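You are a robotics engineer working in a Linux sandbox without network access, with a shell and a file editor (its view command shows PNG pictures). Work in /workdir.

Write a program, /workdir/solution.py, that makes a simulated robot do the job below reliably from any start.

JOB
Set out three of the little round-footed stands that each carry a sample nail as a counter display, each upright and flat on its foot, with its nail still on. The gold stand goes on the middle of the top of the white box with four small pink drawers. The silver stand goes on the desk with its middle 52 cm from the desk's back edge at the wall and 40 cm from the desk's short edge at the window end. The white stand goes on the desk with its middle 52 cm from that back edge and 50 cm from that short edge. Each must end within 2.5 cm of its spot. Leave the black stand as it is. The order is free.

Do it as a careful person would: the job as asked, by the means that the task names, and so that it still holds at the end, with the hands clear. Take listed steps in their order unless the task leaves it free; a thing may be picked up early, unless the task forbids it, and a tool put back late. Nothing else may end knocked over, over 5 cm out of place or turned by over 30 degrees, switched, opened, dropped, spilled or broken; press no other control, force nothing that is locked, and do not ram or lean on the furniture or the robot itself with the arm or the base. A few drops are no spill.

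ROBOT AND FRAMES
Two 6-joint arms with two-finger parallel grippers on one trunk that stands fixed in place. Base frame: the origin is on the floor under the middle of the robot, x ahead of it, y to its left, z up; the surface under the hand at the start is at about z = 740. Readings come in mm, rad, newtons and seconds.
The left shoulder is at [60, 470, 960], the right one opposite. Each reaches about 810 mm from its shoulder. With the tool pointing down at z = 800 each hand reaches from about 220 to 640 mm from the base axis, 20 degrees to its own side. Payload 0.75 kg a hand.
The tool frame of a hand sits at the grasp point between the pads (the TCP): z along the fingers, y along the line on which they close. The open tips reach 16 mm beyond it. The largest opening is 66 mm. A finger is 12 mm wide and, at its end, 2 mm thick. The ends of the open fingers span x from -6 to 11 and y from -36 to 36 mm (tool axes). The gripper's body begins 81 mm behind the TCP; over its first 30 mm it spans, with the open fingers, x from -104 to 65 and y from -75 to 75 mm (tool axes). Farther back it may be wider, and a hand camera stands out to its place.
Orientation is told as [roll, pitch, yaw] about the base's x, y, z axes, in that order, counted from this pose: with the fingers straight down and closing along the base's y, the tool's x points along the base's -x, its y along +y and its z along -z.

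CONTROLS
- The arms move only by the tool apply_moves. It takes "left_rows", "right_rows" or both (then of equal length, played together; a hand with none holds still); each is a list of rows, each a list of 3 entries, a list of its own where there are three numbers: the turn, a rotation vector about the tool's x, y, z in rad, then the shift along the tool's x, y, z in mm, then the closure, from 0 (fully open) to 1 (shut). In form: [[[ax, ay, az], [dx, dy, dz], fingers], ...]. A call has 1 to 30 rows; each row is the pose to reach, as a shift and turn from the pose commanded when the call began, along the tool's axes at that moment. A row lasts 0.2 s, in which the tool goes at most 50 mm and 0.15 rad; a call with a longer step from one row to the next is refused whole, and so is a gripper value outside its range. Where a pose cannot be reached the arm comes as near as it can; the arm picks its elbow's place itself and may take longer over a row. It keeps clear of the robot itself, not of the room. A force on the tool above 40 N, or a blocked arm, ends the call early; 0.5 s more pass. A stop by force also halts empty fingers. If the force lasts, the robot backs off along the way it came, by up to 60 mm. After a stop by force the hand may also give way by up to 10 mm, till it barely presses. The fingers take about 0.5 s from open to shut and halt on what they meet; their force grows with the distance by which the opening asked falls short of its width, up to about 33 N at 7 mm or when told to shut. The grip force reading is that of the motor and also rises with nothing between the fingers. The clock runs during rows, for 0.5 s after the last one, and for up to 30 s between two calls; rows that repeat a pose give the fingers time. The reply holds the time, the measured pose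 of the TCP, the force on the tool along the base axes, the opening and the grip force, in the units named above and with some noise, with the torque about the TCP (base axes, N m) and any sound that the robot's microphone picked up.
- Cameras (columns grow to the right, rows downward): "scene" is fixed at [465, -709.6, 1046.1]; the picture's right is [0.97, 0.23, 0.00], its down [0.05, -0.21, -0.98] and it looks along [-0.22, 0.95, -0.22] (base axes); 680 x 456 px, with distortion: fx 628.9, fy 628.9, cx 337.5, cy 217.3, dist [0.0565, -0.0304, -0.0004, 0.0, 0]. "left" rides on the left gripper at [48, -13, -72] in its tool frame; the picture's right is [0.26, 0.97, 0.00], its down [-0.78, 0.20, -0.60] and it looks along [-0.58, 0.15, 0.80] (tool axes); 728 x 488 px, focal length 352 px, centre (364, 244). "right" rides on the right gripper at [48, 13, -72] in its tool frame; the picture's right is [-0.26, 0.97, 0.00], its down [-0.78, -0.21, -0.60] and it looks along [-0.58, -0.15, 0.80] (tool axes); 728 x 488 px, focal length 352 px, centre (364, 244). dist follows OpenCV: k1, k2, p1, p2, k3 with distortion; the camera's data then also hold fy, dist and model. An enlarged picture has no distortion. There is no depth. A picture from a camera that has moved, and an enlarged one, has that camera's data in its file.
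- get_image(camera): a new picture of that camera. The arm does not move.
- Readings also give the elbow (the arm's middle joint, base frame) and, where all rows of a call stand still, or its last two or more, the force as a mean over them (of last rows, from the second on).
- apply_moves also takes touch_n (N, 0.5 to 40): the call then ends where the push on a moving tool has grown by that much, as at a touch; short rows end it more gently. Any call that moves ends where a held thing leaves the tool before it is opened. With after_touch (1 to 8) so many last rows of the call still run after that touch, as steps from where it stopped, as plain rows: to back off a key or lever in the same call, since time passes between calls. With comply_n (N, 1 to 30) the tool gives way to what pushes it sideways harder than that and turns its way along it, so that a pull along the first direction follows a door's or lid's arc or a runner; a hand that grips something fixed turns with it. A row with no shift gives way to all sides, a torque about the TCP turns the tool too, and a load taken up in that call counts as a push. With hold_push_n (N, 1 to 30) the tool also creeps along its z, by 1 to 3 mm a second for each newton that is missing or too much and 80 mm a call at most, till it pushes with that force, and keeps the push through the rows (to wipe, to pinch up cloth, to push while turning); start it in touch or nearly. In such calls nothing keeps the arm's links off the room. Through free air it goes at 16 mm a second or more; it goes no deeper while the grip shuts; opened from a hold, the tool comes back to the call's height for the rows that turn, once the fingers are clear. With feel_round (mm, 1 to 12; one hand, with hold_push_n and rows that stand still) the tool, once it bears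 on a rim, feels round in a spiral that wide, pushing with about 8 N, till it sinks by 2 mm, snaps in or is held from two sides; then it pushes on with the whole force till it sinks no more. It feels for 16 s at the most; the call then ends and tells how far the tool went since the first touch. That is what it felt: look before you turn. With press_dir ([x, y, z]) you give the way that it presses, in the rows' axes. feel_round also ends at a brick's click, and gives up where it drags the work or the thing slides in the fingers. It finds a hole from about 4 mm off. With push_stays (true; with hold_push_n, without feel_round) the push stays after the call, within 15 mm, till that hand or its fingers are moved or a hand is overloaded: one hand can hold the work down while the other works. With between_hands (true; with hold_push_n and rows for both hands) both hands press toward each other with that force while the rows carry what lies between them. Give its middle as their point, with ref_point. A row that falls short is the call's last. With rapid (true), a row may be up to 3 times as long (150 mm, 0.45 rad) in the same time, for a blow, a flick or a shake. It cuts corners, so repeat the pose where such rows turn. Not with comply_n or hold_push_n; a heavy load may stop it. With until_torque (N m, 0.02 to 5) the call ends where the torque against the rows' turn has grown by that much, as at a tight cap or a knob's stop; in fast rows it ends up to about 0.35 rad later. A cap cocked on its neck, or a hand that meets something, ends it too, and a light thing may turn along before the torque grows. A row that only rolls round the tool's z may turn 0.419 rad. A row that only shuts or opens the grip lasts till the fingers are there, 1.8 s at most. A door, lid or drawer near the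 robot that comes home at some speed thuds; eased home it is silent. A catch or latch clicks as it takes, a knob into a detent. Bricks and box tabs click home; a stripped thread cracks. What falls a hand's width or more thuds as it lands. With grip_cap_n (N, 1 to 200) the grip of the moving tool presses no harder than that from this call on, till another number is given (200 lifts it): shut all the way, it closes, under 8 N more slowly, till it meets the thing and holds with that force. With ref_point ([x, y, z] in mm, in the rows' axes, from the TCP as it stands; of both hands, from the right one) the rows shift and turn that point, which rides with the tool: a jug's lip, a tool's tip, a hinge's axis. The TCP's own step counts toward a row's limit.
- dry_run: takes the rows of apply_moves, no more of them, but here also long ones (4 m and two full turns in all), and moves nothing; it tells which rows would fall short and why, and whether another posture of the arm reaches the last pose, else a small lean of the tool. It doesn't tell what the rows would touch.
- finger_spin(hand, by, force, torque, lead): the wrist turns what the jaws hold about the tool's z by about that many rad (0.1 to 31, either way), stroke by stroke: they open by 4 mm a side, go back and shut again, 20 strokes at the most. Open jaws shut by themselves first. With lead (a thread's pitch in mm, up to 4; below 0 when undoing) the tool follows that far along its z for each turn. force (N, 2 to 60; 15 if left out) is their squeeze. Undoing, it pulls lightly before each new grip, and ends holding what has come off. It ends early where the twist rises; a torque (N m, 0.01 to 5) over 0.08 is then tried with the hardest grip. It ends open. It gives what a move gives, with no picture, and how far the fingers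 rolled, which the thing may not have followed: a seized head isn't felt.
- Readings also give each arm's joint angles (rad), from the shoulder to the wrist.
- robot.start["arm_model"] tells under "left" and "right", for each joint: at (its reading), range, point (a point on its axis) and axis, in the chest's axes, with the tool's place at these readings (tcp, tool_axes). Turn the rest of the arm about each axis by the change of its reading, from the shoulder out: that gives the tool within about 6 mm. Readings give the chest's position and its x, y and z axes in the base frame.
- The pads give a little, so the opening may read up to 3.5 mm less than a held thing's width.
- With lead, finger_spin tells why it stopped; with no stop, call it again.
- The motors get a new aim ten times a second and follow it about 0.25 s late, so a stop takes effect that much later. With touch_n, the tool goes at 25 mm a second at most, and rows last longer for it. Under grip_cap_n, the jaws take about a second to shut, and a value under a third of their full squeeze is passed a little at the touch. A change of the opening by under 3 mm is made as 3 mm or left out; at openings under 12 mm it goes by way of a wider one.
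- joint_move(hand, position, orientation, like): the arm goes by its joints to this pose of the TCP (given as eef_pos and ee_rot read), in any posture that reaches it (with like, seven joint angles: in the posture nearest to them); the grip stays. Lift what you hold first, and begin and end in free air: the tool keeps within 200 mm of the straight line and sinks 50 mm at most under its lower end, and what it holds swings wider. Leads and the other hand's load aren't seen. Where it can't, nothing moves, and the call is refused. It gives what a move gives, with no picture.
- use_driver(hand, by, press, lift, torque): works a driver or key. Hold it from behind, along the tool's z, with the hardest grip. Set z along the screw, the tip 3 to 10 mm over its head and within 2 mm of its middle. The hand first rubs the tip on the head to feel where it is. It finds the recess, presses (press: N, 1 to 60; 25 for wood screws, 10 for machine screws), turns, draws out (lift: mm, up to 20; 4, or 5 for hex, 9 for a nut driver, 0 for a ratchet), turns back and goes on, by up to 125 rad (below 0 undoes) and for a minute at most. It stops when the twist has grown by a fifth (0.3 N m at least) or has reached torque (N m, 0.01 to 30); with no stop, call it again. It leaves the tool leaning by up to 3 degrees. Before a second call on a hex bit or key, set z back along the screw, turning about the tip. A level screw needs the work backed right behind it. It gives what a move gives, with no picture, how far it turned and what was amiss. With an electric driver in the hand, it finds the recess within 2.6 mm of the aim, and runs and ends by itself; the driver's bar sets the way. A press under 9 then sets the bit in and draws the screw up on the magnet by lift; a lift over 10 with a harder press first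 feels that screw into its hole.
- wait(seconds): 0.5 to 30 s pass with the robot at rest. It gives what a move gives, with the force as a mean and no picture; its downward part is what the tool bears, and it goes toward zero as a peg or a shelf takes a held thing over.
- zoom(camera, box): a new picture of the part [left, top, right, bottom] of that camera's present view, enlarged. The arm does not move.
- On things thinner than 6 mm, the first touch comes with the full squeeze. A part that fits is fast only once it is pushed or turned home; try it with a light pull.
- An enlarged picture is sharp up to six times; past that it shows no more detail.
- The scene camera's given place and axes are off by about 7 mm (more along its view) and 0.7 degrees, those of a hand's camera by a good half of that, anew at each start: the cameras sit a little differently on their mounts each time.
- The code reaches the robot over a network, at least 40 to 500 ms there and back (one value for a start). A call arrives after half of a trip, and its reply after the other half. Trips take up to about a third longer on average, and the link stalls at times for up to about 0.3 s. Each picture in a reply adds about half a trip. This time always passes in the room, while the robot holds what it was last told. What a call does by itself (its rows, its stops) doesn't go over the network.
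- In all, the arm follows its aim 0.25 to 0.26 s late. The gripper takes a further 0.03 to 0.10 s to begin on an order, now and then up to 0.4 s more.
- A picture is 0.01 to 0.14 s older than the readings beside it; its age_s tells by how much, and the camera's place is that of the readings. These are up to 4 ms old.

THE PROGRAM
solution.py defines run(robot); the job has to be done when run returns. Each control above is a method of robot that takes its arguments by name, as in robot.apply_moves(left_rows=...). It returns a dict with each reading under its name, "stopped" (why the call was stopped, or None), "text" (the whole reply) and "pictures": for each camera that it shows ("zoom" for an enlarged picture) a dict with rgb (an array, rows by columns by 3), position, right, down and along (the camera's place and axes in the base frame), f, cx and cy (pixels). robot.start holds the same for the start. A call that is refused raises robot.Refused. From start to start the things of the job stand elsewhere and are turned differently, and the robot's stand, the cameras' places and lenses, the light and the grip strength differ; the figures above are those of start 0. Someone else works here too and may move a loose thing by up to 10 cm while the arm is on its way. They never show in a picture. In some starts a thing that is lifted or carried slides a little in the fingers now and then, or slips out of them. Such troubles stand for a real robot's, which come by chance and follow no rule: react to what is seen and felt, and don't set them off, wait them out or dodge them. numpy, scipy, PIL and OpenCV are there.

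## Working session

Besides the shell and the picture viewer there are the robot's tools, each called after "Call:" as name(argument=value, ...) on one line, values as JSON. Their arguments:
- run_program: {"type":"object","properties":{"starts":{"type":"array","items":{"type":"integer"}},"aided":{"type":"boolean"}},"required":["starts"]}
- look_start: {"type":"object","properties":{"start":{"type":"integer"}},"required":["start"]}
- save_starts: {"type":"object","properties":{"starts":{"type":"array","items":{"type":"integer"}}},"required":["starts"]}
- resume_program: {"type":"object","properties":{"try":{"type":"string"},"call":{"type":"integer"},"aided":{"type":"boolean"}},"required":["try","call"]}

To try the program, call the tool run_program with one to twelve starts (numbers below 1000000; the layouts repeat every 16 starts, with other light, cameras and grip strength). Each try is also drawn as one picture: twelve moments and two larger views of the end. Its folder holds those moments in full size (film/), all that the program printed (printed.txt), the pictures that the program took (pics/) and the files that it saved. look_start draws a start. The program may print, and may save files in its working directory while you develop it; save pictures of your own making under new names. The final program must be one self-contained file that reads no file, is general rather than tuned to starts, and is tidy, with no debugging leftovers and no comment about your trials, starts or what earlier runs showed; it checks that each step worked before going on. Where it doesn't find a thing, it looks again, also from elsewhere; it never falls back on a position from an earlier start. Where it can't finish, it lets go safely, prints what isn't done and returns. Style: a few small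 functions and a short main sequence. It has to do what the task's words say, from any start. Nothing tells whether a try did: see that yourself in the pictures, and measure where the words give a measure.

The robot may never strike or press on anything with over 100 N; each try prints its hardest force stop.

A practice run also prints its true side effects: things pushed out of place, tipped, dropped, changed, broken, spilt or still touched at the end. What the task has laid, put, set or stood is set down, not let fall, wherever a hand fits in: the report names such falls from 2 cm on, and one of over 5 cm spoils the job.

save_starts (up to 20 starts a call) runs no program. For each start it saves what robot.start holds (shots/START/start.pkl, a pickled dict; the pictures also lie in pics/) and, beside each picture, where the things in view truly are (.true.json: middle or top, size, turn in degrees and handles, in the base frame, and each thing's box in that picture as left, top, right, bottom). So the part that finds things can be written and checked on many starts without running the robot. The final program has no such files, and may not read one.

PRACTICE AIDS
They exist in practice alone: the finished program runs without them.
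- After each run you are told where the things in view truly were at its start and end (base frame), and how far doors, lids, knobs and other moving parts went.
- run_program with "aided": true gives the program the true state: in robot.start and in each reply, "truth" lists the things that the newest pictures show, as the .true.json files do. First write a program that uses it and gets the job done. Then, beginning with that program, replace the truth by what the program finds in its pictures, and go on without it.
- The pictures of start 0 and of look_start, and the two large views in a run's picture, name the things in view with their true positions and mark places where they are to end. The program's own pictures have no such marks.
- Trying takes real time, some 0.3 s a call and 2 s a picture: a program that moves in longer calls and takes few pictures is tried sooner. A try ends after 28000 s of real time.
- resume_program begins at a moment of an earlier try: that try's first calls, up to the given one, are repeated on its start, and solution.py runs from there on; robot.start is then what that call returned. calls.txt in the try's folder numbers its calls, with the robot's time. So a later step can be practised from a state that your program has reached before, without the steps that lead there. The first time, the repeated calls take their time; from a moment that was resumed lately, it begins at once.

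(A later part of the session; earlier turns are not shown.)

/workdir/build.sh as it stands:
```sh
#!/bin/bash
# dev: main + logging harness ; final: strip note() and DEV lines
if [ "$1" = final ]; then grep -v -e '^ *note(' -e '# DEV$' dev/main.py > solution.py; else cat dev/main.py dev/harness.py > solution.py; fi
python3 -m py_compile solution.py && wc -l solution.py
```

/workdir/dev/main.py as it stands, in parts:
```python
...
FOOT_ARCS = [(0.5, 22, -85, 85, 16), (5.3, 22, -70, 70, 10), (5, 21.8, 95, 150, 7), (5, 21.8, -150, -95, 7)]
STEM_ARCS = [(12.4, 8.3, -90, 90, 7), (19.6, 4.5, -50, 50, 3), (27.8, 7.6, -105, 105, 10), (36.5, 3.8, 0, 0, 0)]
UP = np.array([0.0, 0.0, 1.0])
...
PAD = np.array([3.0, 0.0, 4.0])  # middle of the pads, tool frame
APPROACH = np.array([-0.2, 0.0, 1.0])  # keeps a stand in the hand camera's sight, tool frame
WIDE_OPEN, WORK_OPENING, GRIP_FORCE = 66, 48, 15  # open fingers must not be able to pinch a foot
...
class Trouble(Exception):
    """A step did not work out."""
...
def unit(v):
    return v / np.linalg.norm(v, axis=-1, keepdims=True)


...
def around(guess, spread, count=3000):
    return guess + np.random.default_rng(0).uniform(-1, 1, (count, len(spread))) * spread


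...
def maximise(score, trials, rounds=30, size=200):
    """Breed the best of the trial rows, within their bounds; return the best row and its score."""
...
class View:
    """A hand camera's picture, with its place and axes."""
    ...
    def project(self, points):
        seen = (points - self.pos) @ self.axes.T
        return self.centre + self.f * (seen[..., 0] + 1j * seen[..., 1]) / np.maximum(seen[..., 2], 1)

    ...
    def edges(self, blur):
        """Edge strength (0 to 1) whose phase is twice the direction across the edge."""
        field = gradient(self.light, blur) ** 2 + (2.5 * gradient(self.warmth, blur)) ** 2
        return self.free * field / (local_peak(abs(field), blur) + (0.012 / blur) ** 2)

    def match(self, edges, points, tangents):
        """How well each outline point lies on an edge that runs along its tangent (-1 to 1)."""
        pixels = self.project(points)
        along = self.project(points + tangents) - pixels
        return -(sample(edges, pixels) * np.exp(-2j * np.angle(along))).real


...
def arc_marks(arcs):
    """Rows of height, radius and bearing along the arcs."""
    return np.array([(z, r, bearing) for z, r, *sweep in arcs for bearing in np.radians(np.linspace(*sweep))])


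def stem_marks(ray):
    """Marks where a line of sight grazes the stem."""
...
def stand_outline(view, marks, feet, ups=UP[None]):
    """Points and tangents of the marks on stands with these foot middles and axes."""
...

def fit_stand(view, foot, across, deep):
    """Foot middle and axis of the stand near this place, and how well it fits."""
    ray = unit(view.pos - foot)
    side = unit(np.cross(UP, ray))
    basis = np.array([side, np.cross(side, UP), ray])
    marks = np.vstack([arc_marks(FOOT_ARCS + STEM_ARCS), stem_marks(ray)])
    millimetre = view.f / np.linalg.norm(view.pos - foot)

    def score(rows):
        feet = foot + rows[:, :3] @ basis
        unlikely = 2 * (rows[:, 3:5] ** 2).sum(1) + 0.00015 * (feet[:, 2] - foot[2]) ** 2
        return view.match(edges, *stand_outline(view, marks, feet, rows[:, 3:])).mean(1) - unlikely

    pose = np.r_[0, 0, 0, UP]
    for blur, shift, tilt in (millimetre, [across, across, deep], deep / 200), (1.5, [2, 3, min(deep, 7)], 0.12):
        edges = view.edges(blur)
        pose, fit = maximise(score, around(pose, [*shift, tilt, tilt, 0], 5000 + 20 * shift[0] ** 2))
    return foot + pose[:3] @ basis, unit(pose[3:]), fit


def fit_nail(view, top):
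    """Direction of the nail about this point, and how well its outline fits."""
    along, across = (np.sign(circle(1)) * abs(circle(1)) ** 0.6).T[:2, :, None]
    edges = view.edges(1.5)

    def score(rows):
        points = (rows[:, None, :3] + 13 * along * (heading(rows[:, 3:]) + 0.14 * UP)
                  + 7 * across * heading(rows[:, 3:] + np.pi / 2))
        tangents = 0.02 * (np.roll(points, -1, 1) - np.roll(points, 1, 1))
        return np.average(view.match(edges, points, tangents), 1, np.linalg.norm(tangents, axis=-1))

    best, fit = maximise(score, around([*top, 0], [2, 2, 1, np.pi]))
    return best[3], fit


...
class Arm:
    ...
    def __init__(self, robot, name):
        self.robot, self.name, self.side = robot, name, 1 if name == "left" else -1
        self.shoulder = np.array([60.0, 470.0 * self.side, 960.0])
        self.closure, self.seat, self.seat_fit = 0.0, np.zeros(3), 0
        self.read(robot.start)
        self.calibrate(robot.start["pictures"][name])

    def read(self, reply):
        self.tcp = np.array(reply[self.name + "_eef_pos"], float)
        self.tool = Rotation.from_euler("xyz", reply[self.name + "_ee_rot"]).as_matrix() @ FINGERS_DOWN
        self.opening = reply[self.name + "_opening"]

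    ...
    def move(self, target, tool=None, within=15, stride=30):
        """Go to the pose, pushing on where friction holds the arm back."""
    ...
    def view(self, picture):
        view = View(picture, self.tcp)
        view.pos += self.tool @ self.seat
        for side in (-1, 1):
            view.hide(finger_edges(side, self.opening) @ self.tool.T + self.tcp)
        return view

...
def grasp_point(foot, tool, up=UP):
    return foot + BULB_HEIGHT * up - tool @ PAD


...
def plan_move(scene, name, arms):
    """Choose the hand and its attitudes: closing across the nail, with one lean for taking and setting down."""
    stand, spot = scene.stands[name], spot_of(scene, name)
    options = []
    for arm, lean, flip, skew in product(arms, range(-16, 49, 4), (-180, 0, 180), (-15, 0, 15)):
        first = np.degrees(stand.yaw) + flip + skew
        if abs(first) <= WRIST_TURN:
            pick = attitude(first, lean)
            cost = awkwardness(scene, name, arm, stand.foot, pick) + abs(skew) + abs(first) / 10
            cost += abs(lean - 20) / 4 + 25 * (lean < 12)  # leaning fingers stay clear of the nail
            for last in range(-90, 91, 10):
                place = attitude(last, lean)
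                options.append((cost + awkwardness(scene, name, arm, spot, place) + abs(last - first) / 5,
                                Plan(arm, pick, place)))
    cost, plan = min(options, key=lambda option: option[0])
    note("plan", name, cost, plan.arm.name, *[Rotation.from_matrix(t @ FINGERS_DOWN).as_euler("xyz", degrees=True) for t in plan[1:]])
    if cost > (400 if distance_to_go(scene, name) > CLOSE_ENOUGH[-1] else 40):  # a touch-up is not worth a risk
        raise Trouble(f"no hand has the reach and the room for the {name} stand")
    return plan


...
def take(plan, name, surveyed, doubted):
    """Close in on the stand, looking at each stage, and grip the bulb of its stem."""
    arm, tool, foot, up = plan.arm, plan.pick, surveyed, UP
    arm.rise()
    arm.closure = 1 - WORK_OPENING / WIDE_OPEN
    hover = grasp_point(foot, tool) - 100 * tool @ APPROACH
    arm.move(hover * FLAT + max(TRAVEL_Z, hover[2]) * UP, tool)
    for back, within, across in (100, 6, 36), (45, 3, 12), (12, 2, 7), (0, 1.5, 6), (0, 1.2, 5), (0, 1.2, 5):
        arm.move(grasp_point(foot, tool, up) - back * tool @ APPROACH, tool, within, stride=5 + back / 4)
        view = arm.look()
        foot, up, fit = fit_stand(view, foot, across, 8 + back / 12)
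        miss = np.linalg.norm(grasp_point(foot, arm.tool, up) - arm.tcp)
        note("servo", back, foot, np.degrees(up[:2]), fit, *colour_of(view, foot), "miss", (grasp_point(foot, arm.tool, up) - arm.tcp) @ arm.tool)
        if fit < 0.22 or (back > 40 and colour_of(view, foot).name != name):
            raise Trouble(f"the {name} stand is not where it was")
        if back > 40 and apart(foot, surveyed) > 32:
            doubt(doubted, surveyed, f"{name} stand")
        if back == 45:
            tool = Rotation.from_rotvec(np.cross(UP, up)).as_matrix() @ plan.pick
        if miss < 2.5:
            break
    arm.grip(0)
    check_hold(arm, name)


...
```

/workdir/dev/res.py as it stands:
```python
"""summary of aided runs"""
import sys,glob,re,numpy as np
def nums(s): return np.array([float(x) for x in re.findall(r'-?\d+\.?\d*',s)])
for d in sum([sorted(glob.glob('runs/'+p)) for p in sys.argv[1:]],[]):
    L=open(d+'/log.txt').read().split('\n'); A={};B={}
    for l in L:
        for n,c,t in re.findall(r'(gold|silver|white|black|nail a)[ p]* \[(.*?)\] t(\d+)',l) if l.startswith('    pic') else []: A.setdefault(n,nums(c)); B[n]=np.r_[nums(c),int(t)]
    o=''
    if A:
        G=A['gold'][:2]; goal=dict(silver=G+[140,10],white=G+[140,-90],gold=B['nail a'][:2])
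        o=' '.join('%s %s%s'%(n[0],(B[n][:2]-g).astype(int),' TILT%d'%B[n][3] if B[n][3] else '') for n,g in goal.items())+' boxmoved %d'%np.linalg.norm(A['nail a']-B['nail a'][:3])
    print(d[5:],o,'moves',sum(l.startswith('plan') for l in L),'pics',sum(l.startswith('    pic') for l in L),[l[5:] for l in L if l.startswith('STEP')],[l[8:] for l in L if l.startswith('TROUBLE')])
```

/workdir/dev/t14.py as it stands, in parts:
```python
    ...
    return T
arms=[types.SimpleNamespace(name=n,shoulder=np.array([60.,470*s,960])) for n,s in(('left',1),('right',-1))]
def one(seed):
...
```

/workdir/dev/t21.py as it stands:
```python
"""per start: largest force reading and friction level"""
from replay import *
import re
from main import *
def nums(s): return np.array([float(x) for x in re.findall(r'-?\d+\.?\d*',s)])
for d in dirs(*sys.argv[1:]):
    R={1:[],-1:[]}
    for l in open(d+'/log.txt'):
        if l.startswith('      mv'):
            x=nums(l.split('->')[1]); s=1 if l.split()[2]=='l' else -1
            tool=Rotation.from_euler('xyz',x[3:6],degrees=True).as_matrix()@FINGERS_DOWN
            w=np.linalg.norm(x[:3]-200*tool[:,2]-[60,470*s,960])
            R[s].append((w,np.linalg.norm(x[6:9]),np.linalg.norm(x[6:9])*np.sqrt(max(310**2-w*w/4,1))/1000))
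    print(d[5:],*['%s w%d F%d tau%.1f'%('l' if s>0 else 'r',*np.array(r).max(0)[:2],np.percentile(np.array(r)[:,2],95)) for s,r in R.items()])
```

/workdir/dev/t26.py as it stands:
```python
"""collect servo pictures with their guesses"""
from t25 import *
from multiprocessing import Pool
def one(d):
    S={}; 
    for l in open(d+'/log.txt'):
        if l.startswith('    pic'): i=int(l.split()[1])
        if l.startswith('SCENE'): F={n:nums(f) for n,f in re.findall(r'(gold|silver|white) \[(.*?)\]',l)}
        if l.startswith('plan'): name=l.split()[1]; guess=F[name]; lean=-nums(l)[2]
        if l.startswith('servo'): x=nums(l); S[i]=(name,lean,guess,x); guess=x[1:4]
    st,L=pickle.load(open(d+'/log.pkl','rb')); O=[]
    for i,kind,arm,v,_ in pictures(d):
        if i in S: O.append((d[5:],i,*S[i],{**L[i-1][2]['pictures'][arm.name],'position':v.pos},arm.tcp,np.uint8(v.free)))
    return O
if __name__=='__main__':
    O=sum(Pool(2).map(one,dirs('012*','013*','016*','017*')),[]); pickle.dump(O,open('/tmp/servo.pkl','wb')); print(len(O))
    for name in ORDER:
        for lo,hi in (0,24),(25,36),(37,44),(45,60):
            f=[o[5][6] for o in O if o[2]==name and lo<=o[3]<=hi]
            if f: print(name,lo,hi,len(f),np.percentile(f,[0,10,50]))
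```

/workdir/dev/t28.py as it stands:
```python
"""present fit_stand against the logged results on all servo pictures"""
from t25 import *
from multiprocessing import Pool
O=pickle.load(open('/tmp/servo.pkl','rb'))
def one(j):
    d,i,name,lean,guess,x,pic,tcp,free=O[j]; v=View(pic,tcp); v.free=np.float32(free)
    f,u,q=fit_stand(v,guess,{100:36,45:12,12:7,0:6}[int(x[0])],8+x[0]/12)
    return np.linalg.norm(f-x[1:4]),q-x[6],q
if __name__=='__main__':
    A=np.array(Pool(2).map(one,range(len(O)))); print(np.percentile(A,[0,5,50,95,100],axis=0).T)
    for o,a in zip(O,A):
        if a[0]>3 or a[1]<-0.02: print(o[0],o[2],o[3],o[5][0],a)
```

Call:
run_program(starts=[215,231,234,247,305,17], aided=true)

```text
start 215: the program ran to its end; ended at 305 s after 246 calls; force stops 0; side effects: none; picture: runs/018_start215/film.png
truly, at the start (base frame, mm): gold practice stand middle [390.0, 40.0, 761.0], turned -90.0 degrees; nail art organiser middle [479.0, 198.0, 785.0], turned -129.0 degrees; silver practice stand middle [390.0, -60.0, 761.0], turned -90.0 degrees; white practice stand middle [410.0, -170.0, 761.0], turned -90.0 degrees; natural practice nail middle [390.0, 40.0, 782.0], turned -90.0 degrees; tape drawer middle [451.0, 168.0, 800.0], slid to 0.0 (shut 0.0, open 75.0); rough-edged practice nail middle [410.0, -170.0, 782.0], turned -90.0 degrees; used practice nail middle [410.0, -280.0, 782.0], turned -90.0 degrees; natural practice nail middle [390.0, -60.0, 782.0], turned -90.0 degrees; spare drawer middle [451.0, 168.0, 757.0], slid to 0.0 (shut 0.0, open 75.0); black practice stand middle [410.0, -280.0, 761.0], turned -90.0 degrees; tools drawer middle [502.0, 232.0, 757.0], slid to 0.0 (shut 0.0, open 75.0); case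 catch middle [499.0, 333.0, 842.0], turned to 0.0 degrees (shut 0.0, open 90.0); pad dish middle [552.0, -200.0, 748.0], turned -90.0 degrees; cotton pad middle [552.0, -200.0, 745.0], its own corners [[518.0, -181.0, 745.0], [527.0, -230.0, 745.0], [586.0, -220.0, 745.0], [577.0, -170.0, 745.0]], 100% lying open; dispenser lid middle [664.0, -170.0, 838.0], turned to 0.0 degrees (shut 0.0, open 125.0)
truly, at the end (base frame, mm): gold practice stand middle [478.0, 198.0, 852.0], turned -91.0 degrees; nail art organiser middle [479.0, 198.0, 785.0], turned -129.0 degrees; silver practice stand middle [536.0, 51.0, 761.0], turned -47.0 degrees; manicure desk top [655.0, -500.0, 740.0], turned -90.0 degrees; white practice stand middle [535.0, -46.0, 761.0], turned -87.0 degrees; case catch middle [499.0, 333.0, 842.0], turned to 0.0 degrees (shut 0.0, open 90.0); used practice nail middle [410.0, -280.0, 782.0], turned -90.0 degrees; natural practice nail middle [478.0, 198.0, 873.0], turned -91.0 degrees; black practice stand middle [410.0, -280.0, 761.0], turned -90.0 degrees; tips drawer middle [502.0, 232.0, 800.0], slid to 0.0 (shut 0.0, open 75.0); tape drawer middle [451.0, 168.0, 800.0], slid to 0.0 (shut 0.0, open 75.0); case lid middle [588.0, 375.0, 832.0], turned to -0.0 degrees (shut 0.0, open 100.0); tools drawer middle [502.0, 232.0, 757.0], slid to 0.0 (shut 0.0, open 75.0); spare drawer middle [451.0, 168.0, 757.0], slid to 0.0 (shut 0.0, open 75.0); travel case middle [584.0, 375.0, 788.0], turned -90.0 degrees; cotton pad middle [550.0, -320.0, 741.0], its own corners [[513.0, -307.0, 741.0], [530.0, -354.0, 741.0], [587.0, -333.0, 741.0], [570.0, -286.0, 741.0]], 100% lying open
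truly, parts that move: tape drawer slides from 0 (shut) to 75 (open) mm: 0 at the start, 0 to 0 on the way, 0 at the end; spare drawer slides from 0 (shut) to 75 (open) mm: 0 at the start, 0 to 0 on the way, 0 at the end; tools drawer slides from 0 (shut) to 75 (open) mm: 0 at the start, 0 to 0 on the way, 0 at the end; case catch turns from 0 (shut) to 90 (open) degrees: 0 at the start, 0 to 0 on the way, 0 at the end; dispenser lid turns from 0 (shut) to 125 (open) degrees: 0 at the start, 0 to 0 on the way, 0 at the end; sixty second key slides from 0 (shut) to 2 (open) mm: -0 at the start, -0 to -0 on the way, -0 at the end; thirty second key slides from 0 (shut) to 2 (open) mm: -0 at the start, -0 to -0 on the way, -0 at the end; tips drawer slides from 0 (shut) to 75 (open) mm: 0 at the start, 0 to 0 on the way, 0 at the end

start 231: the program ran to its end; ended at 324 s after 240 calls; force stops 0; side effects: none; picture: runs/018_start231/film.png
truly, at the start (base frame, mm): gold practice stand middle [390.0, 40.0, 761.0], turned -90.0 degrees; nail art organiser middle [479.0, 198.0, 785.0], turned -129.0 degrees; silver practice stand middle [390.0, -60.0, 761.0], turned -90.0 degrees; white practice stand middle [410.0, -170.0, 761.0], turned -90.0 degrees; tape drawer middle [451.0, 168.0, 800.0], slid to 0.0 (shut 0.0, open 75.0); tips drawer middle [502.0, 232.0, 800.0], slid to 0.0 (shut 0.0, open 75.0); natural practice nail middle [390.0, 40.0, 782.0], turned -90.0 degrees; spare drawer middle [451.0, 168.0, 757.0], slid to 0.0 (shut 0.0, open 75.0); case catch middle [499.0, 333.0, 842.0], turned to 0.0 degrees (shut 0.0, open 90.0); natural practice nail middle [390.0, -60.0, 782.0], turned -90.0 degrees; tools drawer middle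 [502.0, 232.0, 757.0], slid to 0.0 (shut 0.0, open 75.0); rough-edged practice nail middle [410.0, -170.0, 782.0], turned -90.0 degrees; used practice nail middle [410.0, -280.0, 782.0], turned -90.0 degrees; sixty second key middle [670.0, 157.0, 848.0], slid to -0.0 (shut 0.0, open 2.0); thirty second key middle [670.0, 243.0, 848.0], slid to -0.0 (shut 0.0, open 2.0); case lid middle [588.0, 375.0, 832.0], turned to -0.0 degrees (shut 0.0, open 100.0)
truly, at the end (base frame, mm): gold practice stand middle [480.0, 195.0, 852.0], turned -93.0 degrees; nail art organiser middle [479.0, 198.0, 785.0], turned -129.0 degrees; silver practice stand middle [530.0, 49.0, 761.0], turned -42.0 degrees; manicure desk top [655.0, -500.0, 740.0], turned -90.0 degrees; white practice stand middle [534.0, -47.0, 761.0], turned -88.0 degrees; case catch middle [499.0, 333.0, 842.0], turned to 0.0 degrees (shut 0.0, open 90.0); used practice nail middle [410.0, -280.0, 782.0], turned -90.0 degrees; natural practice nail middle [480.0, 195.0, 873.0], turned -93.0 degrees; black practice stand middle [410.0, -280.0, 761.0], turned -90.0 degrees; tips drawer middle [502.0, 232.0, 800.0], slid to 0.0 (shut 0.0, open 75.0); tape drawer middle [451.0, 168.0, 800.0], slid to 0.0 (shut 0.0, open 75.0); case lid middle [588.0, 375.0, 832.0], turned to -0.0 degrees (shut 0.0, open 100.0); tools drawer middle [502.0, 232.0, 757.0], slid to 0.0 (shut 0.0, open 75.0); spare drawer middle [451.0, 168.0, 757.0], slid to 0.0 (shut 0.0, open 75.0); travel case middle [584.0, 375.0, 788.0], turned -90.0 degrees; cotton pad middle [550.0, -320.0, 741.0], its own corners [[513.0, -307.0, 741.0], [530.0, -354.0, 741.0], [587.0, -333.0, 741.0], [570.0, -286.0, 741.0]], 100% lying open
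truly, parts that move: tape drawer slides from 0 (shut) to 75 (open) mm: 0 at the start, 0 to 0 on the way, 0 at the end; tips drawer slides from 0 (shut) to 75 (open) mm: 0 at the start, 0 to 0 on the way, 0 at the end; spare drawer slides from 0 (shut) to 75 (open) mm: 0 at the start, 0 to 0 on the way, 0 at the end; case catch turns from 0 (shut) to 90 (open) degrees: 0 at the start, 0 to 0 on the way, 0 at the end; tools drawer slides from 0 (shut) to 75 (open) mm: 0 at the start, 0 to 0 on the way, 0 at the end; sixty second key slides from 0 (shut) to 2 (open) mm: -0 at the start, -0 to -0 on the way, -0 at the end; thirty second key slides from 0 (shut) to 2 (open) mm: -0 at the start, -0 to -0 on the way, -0 at the end; case lid turns from 0 (shut) to 100 (open) degrees: -0 at the start, -0 to -0 on the way, -0 at the end

start 234: the program ran to its end; ended at 1081 s after 756 calls; force stops 0; side effects: none; picture: runs/018_start234/film.png
truly, at the start (base frame, mm): gold practice stand middle [390.0, 40.0, 761.0], turned -90.0 degrees; nail art organiser middle [502.0, 181.0, 785.0], turned -86.0 degrees; silver practice stand middle [390.0, -60.0, 761.0], turned -90.0 degrees; white practice stand middle [410.0, -170.0, 761.0], turned -90.0 degrees; natural practice nail middle [390.0, -60.0, 782.0], turned -90.0 degrees; rough-edged practice nail middle [410.0, -170.0, 782.0], turned -90.0 degrees; natural practice nail middle [390.0, 40.0, 782.0], turned -90.0 degrees; tape drawer middle [502.0, 140.0, 800.0], slid to 0.0 (shut 0.0, open 75.0); used practice nail middle [410.0, -280.0, 782.0], turned -90.0 degrees; tips drawer middle [496.0, 222.0, 800.0], slid to 0.0 (shut 0.0, open 75.0); spare drawer middle [502.0, 140.0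, 757.0], slid to 0.0 (shut 0.0, open 75.0); black practice stand middle [410.0, -280.0, 761.0], turned -90.0 degrees; tools drawer middle [496.0, 222.0, 757.0], slid to 0.0 (shut 0.0, open 75.0); case catch middle [499.0, 333.0, 842.0], turned to 0.0 degrees (shut 0.0, open 90.0); pad dish middle [552.0, -200.0, 748.0], turned -90.0 degrees; cotton pad middle [552.0, -200.0, 745.0], its own corners [[518.0, -181.0, 745.0], [527.0, -230.0, 745.0], [586.0, -219.0, 745.0], [577.0, -170.0, 745.0]], 100% lying open
truly, at the end (base frame, mm): gold practice stand middle [502.0, 183.0, 852.0], turned -91.0 degrees; nail art organiser middle [502.0, 181.0, 785.0], turned -86.0 degrees; silver practice stand middle [390.0, -60.0, 761.0], turned -90.0 degrees; manicure desk top [655.0, -500.0, 740.0], turned -90.0 degrees; white practice stand middle [528.0, -44.0, 761.0], turned -86.0 degrees; case catch middle [499.0, 333.0, 842.0], turned to 0.0 degrees (shut 0.0, open 90.0); used practice nail middle [410.0, -280.0, 782.0], turned -90.0 degrees; black practice stand middle [410.0, -280.0, 761.0], turned -90.0 degrees; natural practice nail middle [502.0, 183.0, 873.0], turned -91.0 degrees; tips drawer middle [496.0, 222.0, 800.0], slid to 0.0 (shut 0.0, open 75.0); case lid middle [588.0, 375.0, 832.0], turned to -0.0 degrees (shut 0.0, open 100.0); tools drawer middle [496.0, 222.0, 757.0], slid to 0.0 (shut 0.0, open 75.0); tape drawer middle [502.0, 140.0, 800.0], slid to 0.0 (shut 0.0, open 75.0); travel case middle [583.0, 375.0, 788.0], turned -90.0 degrees; cotton pad middle [550.0, -320.0, 741.0], its own corners [[513.0, -307.0, 741.0], [530.0, -354.0, 741.0], [587.0, -333.0, 741.0], [570.0, -286.0, 741.0]], 100% lying open
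truly, parts that move: tape drawer slides from 0 (shut) to 75 (open) mm: 0 at the start, 0 to 0 on the way, 0 at the end; tips drawer slides from 0 (shut) to 75 (open) mm: 0 at the start, 0 to 0 on the way, 0 at the end; spare drawer slides from 0 (shut) to 75 (open) mm: 0 at the start, 0 to 0 on the way, 0 at the end; tools drawer slides from 0 (shut) to 75 (open) mm: 0 at the start, 0 to 0 on the way, 0 at the end; case catch turns from 0 (shut) to 90 (open) degrees: 0 at the start, 0 to 0 on the way, 0 at the end; sixty second key slides from 0 (shut) to 2 (open) mm: -0 at the start, -0 to -0 on the way, -0 at the end; case lid turns from 0 (shut) to 100 (open) degrees: -0 at the start, -0 to -0 on the way, -0 at the end; dispenser lid turns from 0 (shut) to 125 (open) degrees: 0 at the start, 0 to 0 on the way, 0 at the end
Trouble: the silver stand is not where it was.
Trouble: the silver stand is not where it was.
Trouble: the silver stand is not where it was.
Trouble: the silver stand is not where it was.
Trouble: the silver stand is not where it was.
Trouble: the silver stand is not where it was.
Not done: the silver stand was not seen upright on its spot.
The white stand is on its spot, but its nail could not be made out.

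start 247: the program ran to its end; ended at 357 s after 236 calls; force stops 0; side effects: none; picture: runs/018_start247/film.png
truly, at the start (base frame, mm): gold practice stand middle [390.0, 40.0, 761.0], turned -90.0 degrees; nail art organiser middle [479.0, 198.0, 785.0], turned -129.0 degrees; silver practice stand middle [390.0, -60.0, 761.0], turned -90.0 degrees; white practice stand middle [410.0, -170.0, 761.0], turned -90.0 degrees; tape drawer middle [451.0, 168.0, 800.0], slid to 0.0 (shut 0.0, open 75.0); natural practice nail middle [390.0, 40.0, 782.0], turned -90.0 degrees; spare drawer middle [451.0, 168.0, 757.0], slid to 0.0 (shut 0.0, open 75.0); rough-edged practice nail middle [410.0, -170.0, 782.0], turned -90.0 degrees; tips drawer middle [502.0, 232.0, 800.0], slid to 0.0 (shut 0.0, open 75.0); natural practice nail middle [390.0, -60.0, 782.0], turned -90.0 degrees; used practice nail middle [410.0, -280.0, 782.0], turned -90.0 degrees; case catch middle [499.0, 333.0, 842.0], turned to 0.0 degrees (shut 0.0, open 90.0); tools drawer middle [502.0, 232.0, 757.0], slid to 0.0 (shut 0.0, open 75.0); black practice stand middle [410.0, -280.0, 761.0], turned -90.0 degrees; sixty second key middle [670.0, 157.0, 848.0], slid to -0.0 (shut 0.0, open 2.0); pad dish middle [552.0, -200.0, 748.0], turned -90.0 degrees
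truly, at the end (base frame, mm): gold practice stand middle [480.0, 195.0, 852.0], turned -92.0 degrees; nail art organiser middle [479.0, 198.0, 785.0], turned -129.0 degrees; silver practice stand middle [528.0, 51.0, 761.0], turned -35.0 degrees; manicure desk top [655.0, -500.0, 740.0], turned -90.0 degrees; white practice stand middle [534.0, -47.0, 761.0], turned -89.0 degrees; case catch middle [499.0, 333.0, 842.0], turned to 0.0 degrees (shut 0.0, open 90.0); used practice nail middle [410.0, -280.0, 782.0], turned -90.0 degrees; natural practice nail middle [480.0, 195.0, 873.0], turned -92.0 degrees; black practice stand middle [410.0, -280.0, 761.0], turned -90.0 degrees; tips drawer middle [502.0, 232.0, 800.0], slid to 0.0 (shut 0.0, open 75.0); tape drawer middle [451.0, 168.0, 800.0], slid to 0.0 (shut 0.0, open 75.0); case lid middle [588.0, 375.0, 832.0], turned to -0.0 degrees (shut 0.0, open 100.0); tools drawer middle [502.0, 232.0, 757.0], slid to 0.0 (shut 0.0, open 75.0); spare drawer middle [451.0, 168.0, 757.0], slid to 0.0 (shut 0.0, open 75.0); travel case middle [584.0, 375.0, 788.0], turned -90.0 degrees; cotton pad middle [550.0, -320.0, 741.0], its own corners [[513.0, -307.0, 741.0], [530.0, -354.0, 741.0], [587.0, -333.0, 741.0], [570.0, -286.0, 741.0]], 100% lying open
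truly, parts that move: tape drawer slides from 0 (shut) to 75 (open) mm: 0 at the start, 0 to 0 on the way, 0 at the end; spare drawer slides from 0 (shut) to 75 (open) mm: 0 at the start, 0 to 0 on the way, 0 at the end; tips drawer slides from 0 (shut) to 75 (open) mm: 0 at the start, 0 to 0 on the way, 0 at the end; case catch turns from 0 (shut) to 90 (open) degrees: 0 at the start, 0 to 0 on the way, 0 at the end; tools drawer slides from 0 (shut) to 75 (open) mm: 0 at the start, 0 to 0 on the way, 0 at the end; sixty second key slides from 0 (shut) to 2 (open) mm: -0 at the start, -0 to -0 on the way, -0 at the end; thirty second key slides from 0 (shut) to 2 (open) mm: -0 at the start, -0 to -0 on the way, -0 at the end; case lid turns from 0 (shut) to 100 (open) degrees: -0 at the start, -0 to -0 on the way, -0 at the end

start 305: the program ran to its end; ended at 249 s after 178 calls; force stops 0; side effects: none; picture: runs/018_start305/film.png
truly, at the start (base frame, mm): gold practice stand middle [340.0, 40.0, 761.0], turned -90.0 degrees; nail art organiser middle [460.0, 185.0, 785.0], turned 93.0 degrees; silver practice stand middle [340.0, -60.0, 761.0], turned -90.0 degrees; white practice stand middle [360.0, -170.0, 761.0], turned -90.0 degrees; natural practice nail middle [340.0, 40.0, 782.0], turned -90.0 degrees; tips drawer middle [465.0, 144.0, 800.0], slid to 0.0 (shut 0.0, open 75.0); tape drawer middle [461.0, 226.0, 800.0], slid to 0.0 (shut 0.0, open 75.0); tools drawer middle [465.0, 144.0, 757.0], slid to 0.0 (shut 0.0, open 75.0); natural practice nail middle [340.0, -60.0, 782.0], turned -90.0 degrees; case catch middle [449.0, 333.0, 842.0], turned to 0.0 degrees (shut 0.0, open 90.0); spare drawer middle [461.0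, 226.0, 757.0], slid to 0.0 (shut 0.0, open 75.0); rough-edged practice nail middle [360.0, -170.0, 782.0], turned -90.0 degrees; sixty second key middle [620.0, 157.0, 848.0], slid to -0.0 (shut 0.0, open 2.0); used practice nail middle [360.0, -280.0, 782.0], turned -90.0 degrees; thirty second key middle [620.0, 243.0, 848.0], slid to -0.0 (shut 0.0, open 2.0); empty polish bottle brush cap middle [615.0, 45.0, 783.0], turned -90.0 degrees
truly, at the end (base frame, mm): gold practice stand middle [454.0, 182.0, 852.0], turned -94.0 degrees; nail art organiser middle [460.0, 185.0, 785.0], turned 93.0 degrees; silver practice stand middle [478.0, 55.0, 761.0], turned -43.0 degrees; manicure desk top [605.0, -500.0, 740.0], turned -90.0 degrees; white practice stand middle [482.0, -45.0, 761.0], turned -89.0 degrees; case catch middle [449.0, 333.0, 842.0], turned to 0.0 degrees (shut 0.0, open 90.0); used practice nail middle [360.0, -280.0, 782.0], turned -90.0 degrees; natural practice nail middle [454.0, 182.0, 873.0], turned -94.0 degrees; black practice stand middle [360.0, -280.0, 761.0], turned -90.0 degrees; case lid middle [538.0, 375.0, 832.0], turned to -0.0 degrees (shut 0.0, open 100.0); tape drawer middle [461.0, 226.0, 800.0], slid to 0.0 (shut 0.0, open 75.0); travel case middle [534.0, 375.0, 788.0], turned -90.0 degrees; spare drawer middle [461.0, 226.0, 757.0], slid to 0.0 (shut 0.0, open 75.0); cotton pad middle [500.0, -320.0, 741.0], its own corners [[463.0, -307.0, 741.0], [480.0, -354.0, 741.0], [537.0, -333.0, 741.0], [520.0, -286.0, 741.0]], 100% lying open; tips drawer middle [465.0, 144.0, 800.0], slid to 0.0 (shut 0.0, open 75.0); tools drawer middle [465.0, 144.0, 757.0], slid to 0.0 (shut 0.0, open 75.0)
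truly, parts that move: tips drawer slides from 0 (shut) to 75 (open) mm: 0 at the start, 0 to 0 on the way, 0 at the end; tape drawer slides from 0 (shut) to 75 (open) mm: 0 at the start, 0 to 0 on the way, 0 at the end; tools drawer slides from 0 (shut) to 75 (open) mm: 0 at the start, 0 to 0 on the way, 0 at the end; case catch turns from 0 (shut) to 90 (open) degrees: 0 at the start, 0 to 0 on the way, 0 at the end; spare drawer slides from 0 (shut) to 75 (open) mm: 0 at the start, 0 to 0 on the way, 0 at the end; sixty second key slides from 0 (shut) to 2 (open) mm: -0 at the start, -0 to -0 on the way, -0 at the end; thirty second key slides from 0 (shut) to 2 (open) mm: -0 at the start, -0 to -0 on the way, -0 at the end; case lid turns from 0 (shut) to 100 (open) degrees: -0 at the start, -0 to -0 on the way, -0 at the end

start 17: the program ran to its end; ended at 223 s after 168 calls; force stops 0; side effects: none; picture: runs/018_start17/film.png
truly, at the start (base frame, mm): gold practice stand middle [340.0, 40.0, 761.0], turned -90.0 degrees; nail art organiser middle [460.0, 185.0, 785.0], turned 93.0 degrees; silver practice stand middle [340.0, -60.0, 761.0], turned -90.0 degrees; white practice stand middle [360.0, -170.0, 761.0], turned -90.0 degrees; rough-edged practice nail middle [360.0, -170.0, 782.0], turned -90.0 degrees; natural practice nail middle [340.0, -60.0, 782.0], turned -90.0 degrees; used practice nail middle [360.0, -280.0, 782.0], turned -90.0 degrees; natural practice nail middle [340.0, 40.0, 782.0], turned -90.0 degrees; case catch middle [449.0, 333.0, 842.0], turned to 0.0 degrees (shut 0.0, open 90.0); black practice stand middle [360.0, -280.0, 761.0], turned -90.0 degrees; pad dish middle [502.0, -200.0,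 748.0], turned -90.0 degrees; cotton pad middle [502.0, -200.0, 745.0], its own corners [[468.0, -181.0, 745.0], [477.0, -230.0, 745.0], [536.0, -220.0, 745.0], [527.0, -170.0, 745.0]], 100% lying open; dispenser lid middle [614.0, -170.0, 838.0], turned to 0.0 degrees (shut 0.0, open 125.0); dispenser pump head middle [615.0, -170.0, 786.0], turned -90.0 degrees; pink gel polish brush cap middle [610.0, -80.0, 778.0], turned -107.0 degrees; sixty second key middle [620.0, 157.0, 848.0], slid to -0.0 (shut 0.0, open 2.0)
truly, at the end (base frame, mm): gold practice stand middle [455.0, 184.0, 852.0], turned -92.0 degrees; nail art organiser middle [460.0, 185.0, 785.0], turned 93.0 degrees; silver practice stand middle [478.0, 55.0, 761.0], turned -54.0 degrees; manicure desk top [605.0, -500.0, 740.0], turned -90.0 degrees; white practice stand middle [480.0, -47.0, 761.0], turned -86.0 degrees; case catch middle [449.0, 333.0, 842.0], turned to 0.0 degrees (shut 0.0, open 90.0); used practice nail middle [360.0, -280.0, 782.0], turned -90.0 degrees; natural practice nail middle [455.0, 184.0, 873.0], turned -92.0 degrees; black practice stand middle [360.0, -280.0, 761.0], turned -90.0 degrees; case lid middle [538.0, 375.0, 832.0], turned to -0.0 degrees (shut 0.0, open 100.0); travel case middle [534.0, 375.0, 788.0], turned -90.0 degrees; cotton pad middle [500.0, -320.0, 741.0], its own corners [[463.0, -307.0, 741.0], [480.0, -354.0, 741.0], [537.0, -333.0, 741.0], [520.0, -286.0, 741.0]], 100% lying open; thirty second key middle [620.0, 243.0, 848.0], slid to -0.0 (shut 0.0, open 2.0); pad dish middle [502.0, -200.0, 748.0], turned -90.0 degrees; cotton pad middle [502.0, -200.0, 745.0], its own corners [[468.0, -181.0, 745.0], [477.0, -230.0, 745.0], [536.0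, -220.0, 745.0], [527.0, -170.0, 745.0]], 100% lying open
truly, parts that move: case catch turns from 0 (shut) to 90 (open) degrees: 0 at the start, 0 to 0 on the way, 0 at the end; dispenser lid turns from 0 (shut) to 125 (open) degrees: 0 at the start, 0 to 0 on the way, 0 at the end; sixty second key slides from 0 (shut) to 2 (open) mm: -0 at the start, -0 to -0 on the way, -0 at the end; thirty second key slides from 0 (shut) to 2 (open) mm: -0 at the start, -0 to -0 on the way, -0 at the end; case lid turns from 0 (shut) to 100 (open) degrees: -0 at the start, -0 to -0 on the way, -0 at the end
```

```bash
cd /workdir; python3 dev/res.py '018*' | cut -c1-110; grep -e '^plan silver' -e '^servo' runs/018_start234/log.txt | cut -c1-150 | head -24; python3 dev/t21.py '018*'; python3 dev/t25.py 018_start234 0 2 018_start234 9 2
```

```text
018_start17 s [-2  5] w [0 3] g [-5 -1] boxmoved 0 moves 3 pics 59 ['5.1 2.56 [458.5 177.2 832.8]'] []
018_start215 s [6 1] w [5 4] g [-1  0] boxmoved 0 moves 4 pics 74 ['2.96 1.48 [480.5 192.9 830.8]'] []
018_start231 s [ 0 -1] w [4 3] g [ 1 -3] boxmoved 0 moves 4 pics 65 ['4.8 2.30 [480.0 191.2 833.1]'] []
018_start234 s [-140 -110] w [-2  6] g [0 2] boxmoved 0 moves 8 pics 448 ['2.92 3.77 [504.5 180.3 833.4]'] ['t
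018_start247 s [-2  1] w [4 3] g [ 1 -3] boxmoved 0 moves 4 pics 70 ['2.51 2.23 [482.3 191.0 833.0]'] []
018_start305 s [-2  5] w [2 5] g [-6 -3] boxmoved 0 moves 3 pics 67 ['1.36 4.3 [458.1 174.0 831.6]'] []
plan silver 21.1 right [ -0.0 -48.0  -0.2] [  0.0 -48.0  60.0]
servo 100.0 [428.1 -97.9 743.4] [ 2.97 -1.22] 0.18 None -0.02 miss [-36.9 -36.9 122.6]
servo 100.0 [ 400.4 -161.4  739.9] [ 1.0 -5.5] 0.51 white 0.22 miss [-4.3 15.0 89.9]
servo 45.0 [ 399.8 -165.1  738.2] [ 0.9 -5.3] 0.52 white 0.23 miss [-6.0 -3.7 46.0]
servo 12.0 [ 400.9 -166.5  740.4] [ 1.6 -5.5] 0.49 white 0.17 miss [-3.8 -3.2 10.7]
servo 0.00 [ 401.8 -166.6  740.8] [ 1.0 -5.6] 0.53 white 0.05 miss [-0.43 -0.72 -0.84]
servo 100.0 [400.1  42.8 739.4] [-2.03 -2.67] 0.56 gold -0.31 miss [-14.8   4.1  99.7]
servo 45.0 [397.0  41.2 739.5] [-1.90 -2.79] 0.63 gold -0.37 miss [-4.1 -2.4 43.3]
servo 12.0 [396.0  40.0 740.9] [-2.03 -2.77] 0.63 gold -0.82 miss [-2.6 -1.6 10.9]
servo 0.00 [395.5  39.7 740.9] [-2.03 -2.61] 0.67 gold -1.15 miss [ 0.27 -1.31 -0.97]
plan silver 76.1 right [  0.0 -48.0  -3.4] [  0.0 -48.0  30.0]
servo 100.0 [429.2 -54.2 743.4] [ 1.01 -2.25] 0.17 None 0.12 miss [-38.3   5.5 118.6]
plan silver 71.5 right [ -0.0 -48.0  -3.0] [  0.0 -48.0  30.0]
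servo 100.0 [429.6 -25.8 740.2] [4.7 1.3] 0.19 None -0.00 miss [-39.0  32.8 125.0]
plan silver 88.6 right [ -0.0 -48.0  -7.7] [  0.0 -48.0  30.0]
servo 100.0 [435.4 -52.9 742.8] [-1.99  1.68] 0.16 None 0.10 miss [-42.2  14.2 120.0]
plan silver 100.9 right [  0.0 -48.0  -6.2] [  0.0 -48.0  30.0]
servo 100.0 [409.9 -25.6 748.5] [4.3 2.1] 0.19 None 0.06 miss [-33.9  36.5 101.2]
plan silver 81.5 right [  0.0 -48.0  -8.1] [  0.0 -48.0  30.0]
servo 100.0 [431.8 -52.4 744.4] [-2.08  0.99] 0.17 None 0.09 miss [-42.0  15.5 116.1]
018_start17 l w564 F26 tau3.9 r w564 F24 tau3.2
018_start215 l w563 F24 tau4.0 r w581 F36 tau3.8
018_start231 l w563 F23 tau3.9 r w568 F32 tau3.9
018_start234 l w582 F26 tau3.4 r w547 F22 tau3.3
018_start247 l w562 F23 tau3.9 r w575 F34 tau3.7
018_start305 l w562 F25 tau3.9 r w570 F26 tau3.2
```

View /tmp/a.png

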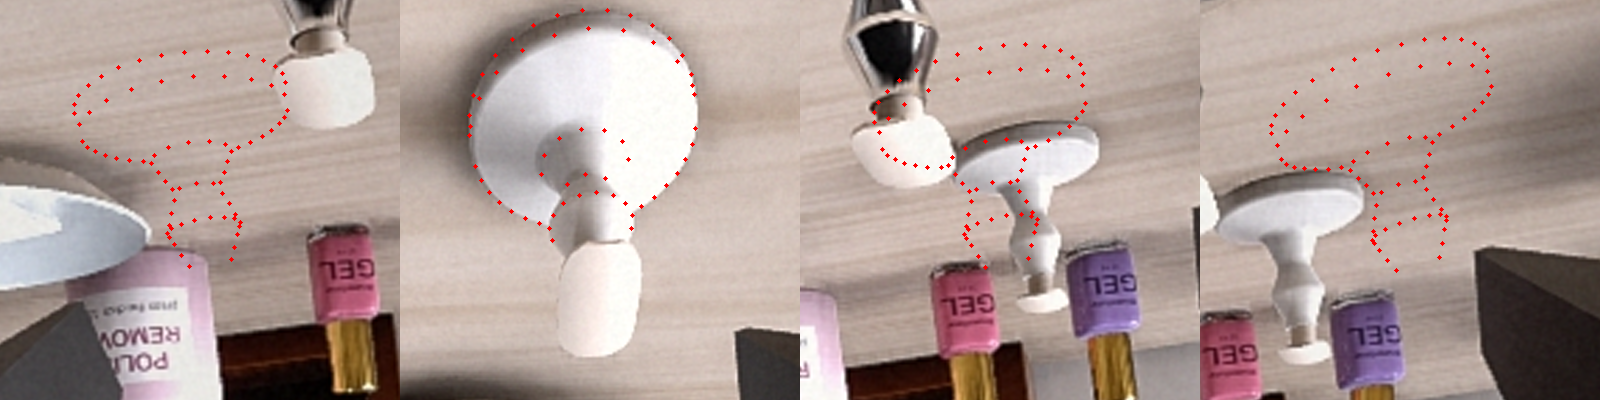

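```bash
cd /workdir && sed -i "s/dirs('012\*','013\*','016\*','017\*')/dirs('012*','013*','016*','017*','018*')/" dev/t26.py && OMP_NUM_THREADS=1 timeout 400 python3 dev/t26.py | head -1; cat > dev/t29.py <<'E'
from t25 import *
O=pickle.load(open('/tmp/servo.pkl','rb'))
for d,i,name,lean,guess,x,pic,tcp,free in O:
    if d=='018_start234' and name=='silver':
        v=View(pic,tcp); v.free=np.float32(free); f,u,q=fit_stand(v,np.array([378.,-60,730]),12,12); f,u,q=fit_stand(v,f,5,8)
        ray=unit(v.pos-guess); side=unit(np.cross(UP,ray)); B=np.array([side,np.cross(side,UP),ray]); mm=v.f/np.linalg.norm(v.pos-guess)
        marks=np.vstack([arc_marks(FOOT_ARCS+STEM_ARCS),stem_marks(ray)]); E=v.edges(mm)
        print(guess,f,np.degrees(u[:2]),round(q,2),'coords',np.linalg.solve(B.T,f-guess),'coarse true %.2f false %.2f'%tuple(v.match(E,*stand_outline(v,marks,np.array([f,x[1:4]]),np.array([u,UP]))).mean(1)),v.project(f).round())
E
python3 dev/t29.py
```

```text
423
[399. -63. 740.] [374.82 -59.84 728.77] [ 3.45 -4.02] 0.22 coords [ -1.25  42.77 -21.57] coarse true 0.19 false 0.11 (350+14j)
[401. -62. 740.] [377.25 -59.46 726.96] [ 2.78 -4.59] 0.23 coords [  0.7   46.3  -25.94] coarse true 0.19 false 0.12 (345+23j)
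[397. -58. 740.] [378.84 -60.04 725.36] [ 0.57 -3.99] 0.29 coords [  4.1   42.88 -29.04] coarse true 0.24 false 0.10 (343+30j)
[402. -62. 740.] [380.73 -59.39 725.23] [ 2.8  -4.84] 0.29 coords [  1.38  47.14 -29.69] coarse true 0.26 false 0.14 (352+28j)
[398. -60. 740.] [380.89 -60.19 724.42] [ 0.49 -3.79] 0.32 coords [  2.76  44.36 -31.57] coarse true 0.27 false 0.13 (351+37j)
[402. -62. 740.] [380.32 -59.42 725.57] [ 0.56 -3.91] 0.29 coords [  1.42  47.34 -29.35] coarse true 0.23 false 0.14 (355+30j)
```

```bash
cd /workdir && python3 - <<'E'
p='/workdir/dev/main.py'; s=open(p).read()
def rep(a,b):
    global s
    assert s.count(a)==1,(a,s.count(a)); s=s.replace(a,b)
a=s.index('def fit_stand'); b=s.index('def fit_nail')
s=s[:a]+'''def fit_stand(view, foot, across, deep):
    """Foot middle and axis of the stand, sought so far beside and above or below this place; and how well it fits."""
    marks = np.vstack([arc_marks(FOOT_ARCS + STEM_ARCS), stem_marks(view.pos - foot)])
    millimetre = view.f / np.linalg.norm(view.pos - foot)

    def score(rows):
        unlikely = 2 * (rows[:, 3:5] ** 2).sum(1) + 0.00015 * (rows[:, 2] - foot[2]) ** 2
        return view.match(edges, *stand_outline(view, marks, rows[:, :3], rows[:, 3:])).mean(1) - unlikely

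    edges, spread = view.edges(millimetre), [across, across, deep, deep / 250, deep / 250, 0]
    pose, _ = maximise(score, around(np.r_[foot, UP], spread, 5000 + 25 * across ** 2), rounds=40)
    edges, spread = view.edges(1.5), [3 + deep / 5, 3 + deep / 5, min(deep, 6), 0.12, 0.12, 0]
    pose, fit = maximise(score, around(pose, spread, 8000), rounds=40)
    return pose[:3], unit(pose[3:]), fit


'''+s[b:]
rep('''        arm.move(grasp_point(foot, tool, up) - back * tool @ APPROACH, tool, within, stride=5 + back / 4)
''','''        nod = Rotation.from_rotvec([0, back / 700, 0]).as_matrix()  # keeps the foot well inside the picture
        arm.move(grasp_point(foot, tool, up) - back * tool @ APPROACH, tool @ nod, within, stride=5 + back / 4)
''')
rep("APPROACH = np.array([-0.2, 0.0, 1.0])  # keeps a stand in the hand camera's sight, tool frame","APPROACH = np.array([-0.2, 0.0, 1.0])  # the way in to a stand, tool frame")
rep("8 + back / 12","8 + back / 7")
open(p,'w').write(s)
E
sed -i 's#8+x\[0\]/12#8+x[0]/7#; s#if a\[0\]>3 or a\[1\]<-0.02#if a[0]>8 or a[1]<-0.015 or a[2]<0.28#' dev/t28.py; OMP_NUM_THREADS=1 timeout 575 python3 dev/t28.py
```

```text
[[ 0.01  0.04  0.38  5.82 65.08]
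 [-0.07 -0.    0.    0.1   0.21]
 [ 0.2   0.34  0.53  0.68  0.72]]
012_start202 white 24.0 45.0 [11.47  0.16  0.56]
012_start207 silver 36.0 45.0 [11.   -0.01  0.35]
012_start208 silver 28.0 12.0 [ 6.39 -0.06  0.35]
013_start214 silver 32.0 100.0 [12.85 -0.03  0.37]
013_start234 silver 40.0 100.0 [9.58 0.03 0.3 ]
013_start266 silver 40.0 100.0 [13.93  0.02  0.36]
016_start212 silver 32.0 45.0 [ 0.33 -0.02  0.46]
016_start215 silver 40.0 100.0 [13.7  -0.    0.32]
017_start212 silver 32.0 45.0 [11.49 -0.07  0.39]
017_start215 silver 48.0 100.0 [23.    0.12  0.33]
017_start215 silver 48.0 100.0 [22.8   0.04  0.34]
018_start234 silver 48.0 100.0 [11.51  0.02  0.2 ]
018_start234 silver 48.0 100.0 [39.33  0.03  0.2 ]
018_start234 silver 48.0 100.0 [65.08  0.09  0.28]
018_start234 silver 48.0 100.0 [58.3   0.11  0.27]
018_start234 silver 48.0 100.0 [51.23  0.1   0.29]
018_start234 silver 48.0 100.0 [56.86  0.1   0.27]
```

```bash
cd /workdir && python3 - <<'E'
p='/workdir/dev/main.py'; s=open(p).read()
a=s.index('def fit_stand'); b=s.index('def fit_nail')
s=s[:a]+'''def fit_stand(view, foot, across, deep):
    """Foot middle and axis of the stand, sought so far beside and above or below this place; and how well it fits."""
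    ray = unit(view.pos - foot)
    marks = np.vstack([arc_marks(FOOT_ARCS + STEM_ARCS), stem_marks(ray)])
    millimetre = view.f / np.linalg.norm(view.pos - foot)

    def best(trials, edges):
        def score(rows):
            unlikely = 2 * (rows[:, 3:5] ** 2).sum(1) + 0.00015 * (rows[:, 2] - foot[2]) ** 2
            return view.match(edges, *stand_outline(view, marks, rows[:, :3], rows[:, 3:])).mean(1) - unlikely

        return maximise(score, trials, rounds=40)

    trials = around(np.r_[foot, UP], [across, across, deep, deep / 250, deep / 250, 0], 5000 + 25 * across ** 2)
    rough, _ = best(trials, view.edges(millimetre))
    along_ray = rough + np.linspace(-0.8, 0.8, 10000)[:, None] * np.r_[deep * ray, 0, 0, 0]
    pose, fit = best(around(along_ray, [2.5, 2.5, min(deep, 1.5), 0.1, 0.1, 0], 10000), view.edges(1.5))
    return pose[:3], unit(pose[3:]), fit


'''+s[b:]
open(p,'w').write(s)
E
OMP_NUM_THREADS=1 timeout 575 python3 dev/t28.py
```

```text
[[ 0.01  0.04  0.38  5.36 65.2 ]
 [-0.02 -0.    0.    0.1   0.21]
 [ 0.2   0.34  0.53  0.68  0.72]]
012_start202 silver 40.0 100.0 [14.39  0.03  0.35]
012_start202 white 24.0 45.0 [11.33  0.16  0.56]
013_start218 silver 40.0 100.0 [11.21  0.02  0.33]
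013_start222 silver 32.0 100.0 [10.91  0.05  0.37]
013_start222 silver 32.0 45.0 [11.92  0.05  0.42]
013_start234 silver 40.0 100.0 [9.52 0.03 0.3 ]
013_start266 silver 40.0 100.0 [13.75  0.02  0.36]
016_start212 silver 32.0 45.0 [ 0.35 -0.02  0.46]
016_start215 silver 40.0 100.0 [13.74 -0.    0.32]
017_start215 silver 48.0 100.0 [24.1   0.12  0.33]
017_start215 silver 48.0 100.0 [22.8   0.04  0.34]
018_start17 silver 32.0 100.0 [8.27 0.05 0.39]
018_start234 silver 48.0 100.0 [14.75  0.03  0.21]
018_start234 silver 48.0 100.0 [29.33  0.03  0.2 ]
018_start234 silver 48.0 100.0 [65.2   0.09  0.28]
018_start234 silver 48.0 100.0 [58.32  0.11  0.27]
018_start234 silver 48.0 100.0 [51.25  0.1   0.29]
018_start234 silver 48.0 100.0 [56.78  0.1   0.27]
```

```bash
cd /workdir && python3 - <<'E'
p='/workdir/dev/main.py'; s=open(p).read()
def rep(a,b):
    global s
    assert s.count(a)==1,(a,s.count(a)); s=s.replace(a,b)
rep('''        self.closure, self.seat, self.seat_fit = 0.0, np.zeros(3), 0
''','''        self.closure, self.seat, self.seat_fit = 0.0, np.zeros(3), 0
        self.misses = []  # attitudes from which a close look did not find its stand
''')
rep('''            raise Trouble(f"the {name} stand is not where it was")
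''','''            arm.misses.append(plan.pick)
            raise Trouble(f"the {name} stand was not found again from close by")
''')
rep('''# leaning fingers stay clear of the nail
''','''# leaning fingers stay clear of the nail
            cost += 30 * sum(np.allclose(pick, miss, atol=0.09) for miss in arm.misses)
''')
open(p,'w').write(s)
E
sed -i 's/SimpleNamespace(name=n,/SimpleNamespace(name=n,misses=[],/' dev/t14.py; ./build.sh; cp dev/main.py dev/main_019.py
```

```text
910 solution.py
```

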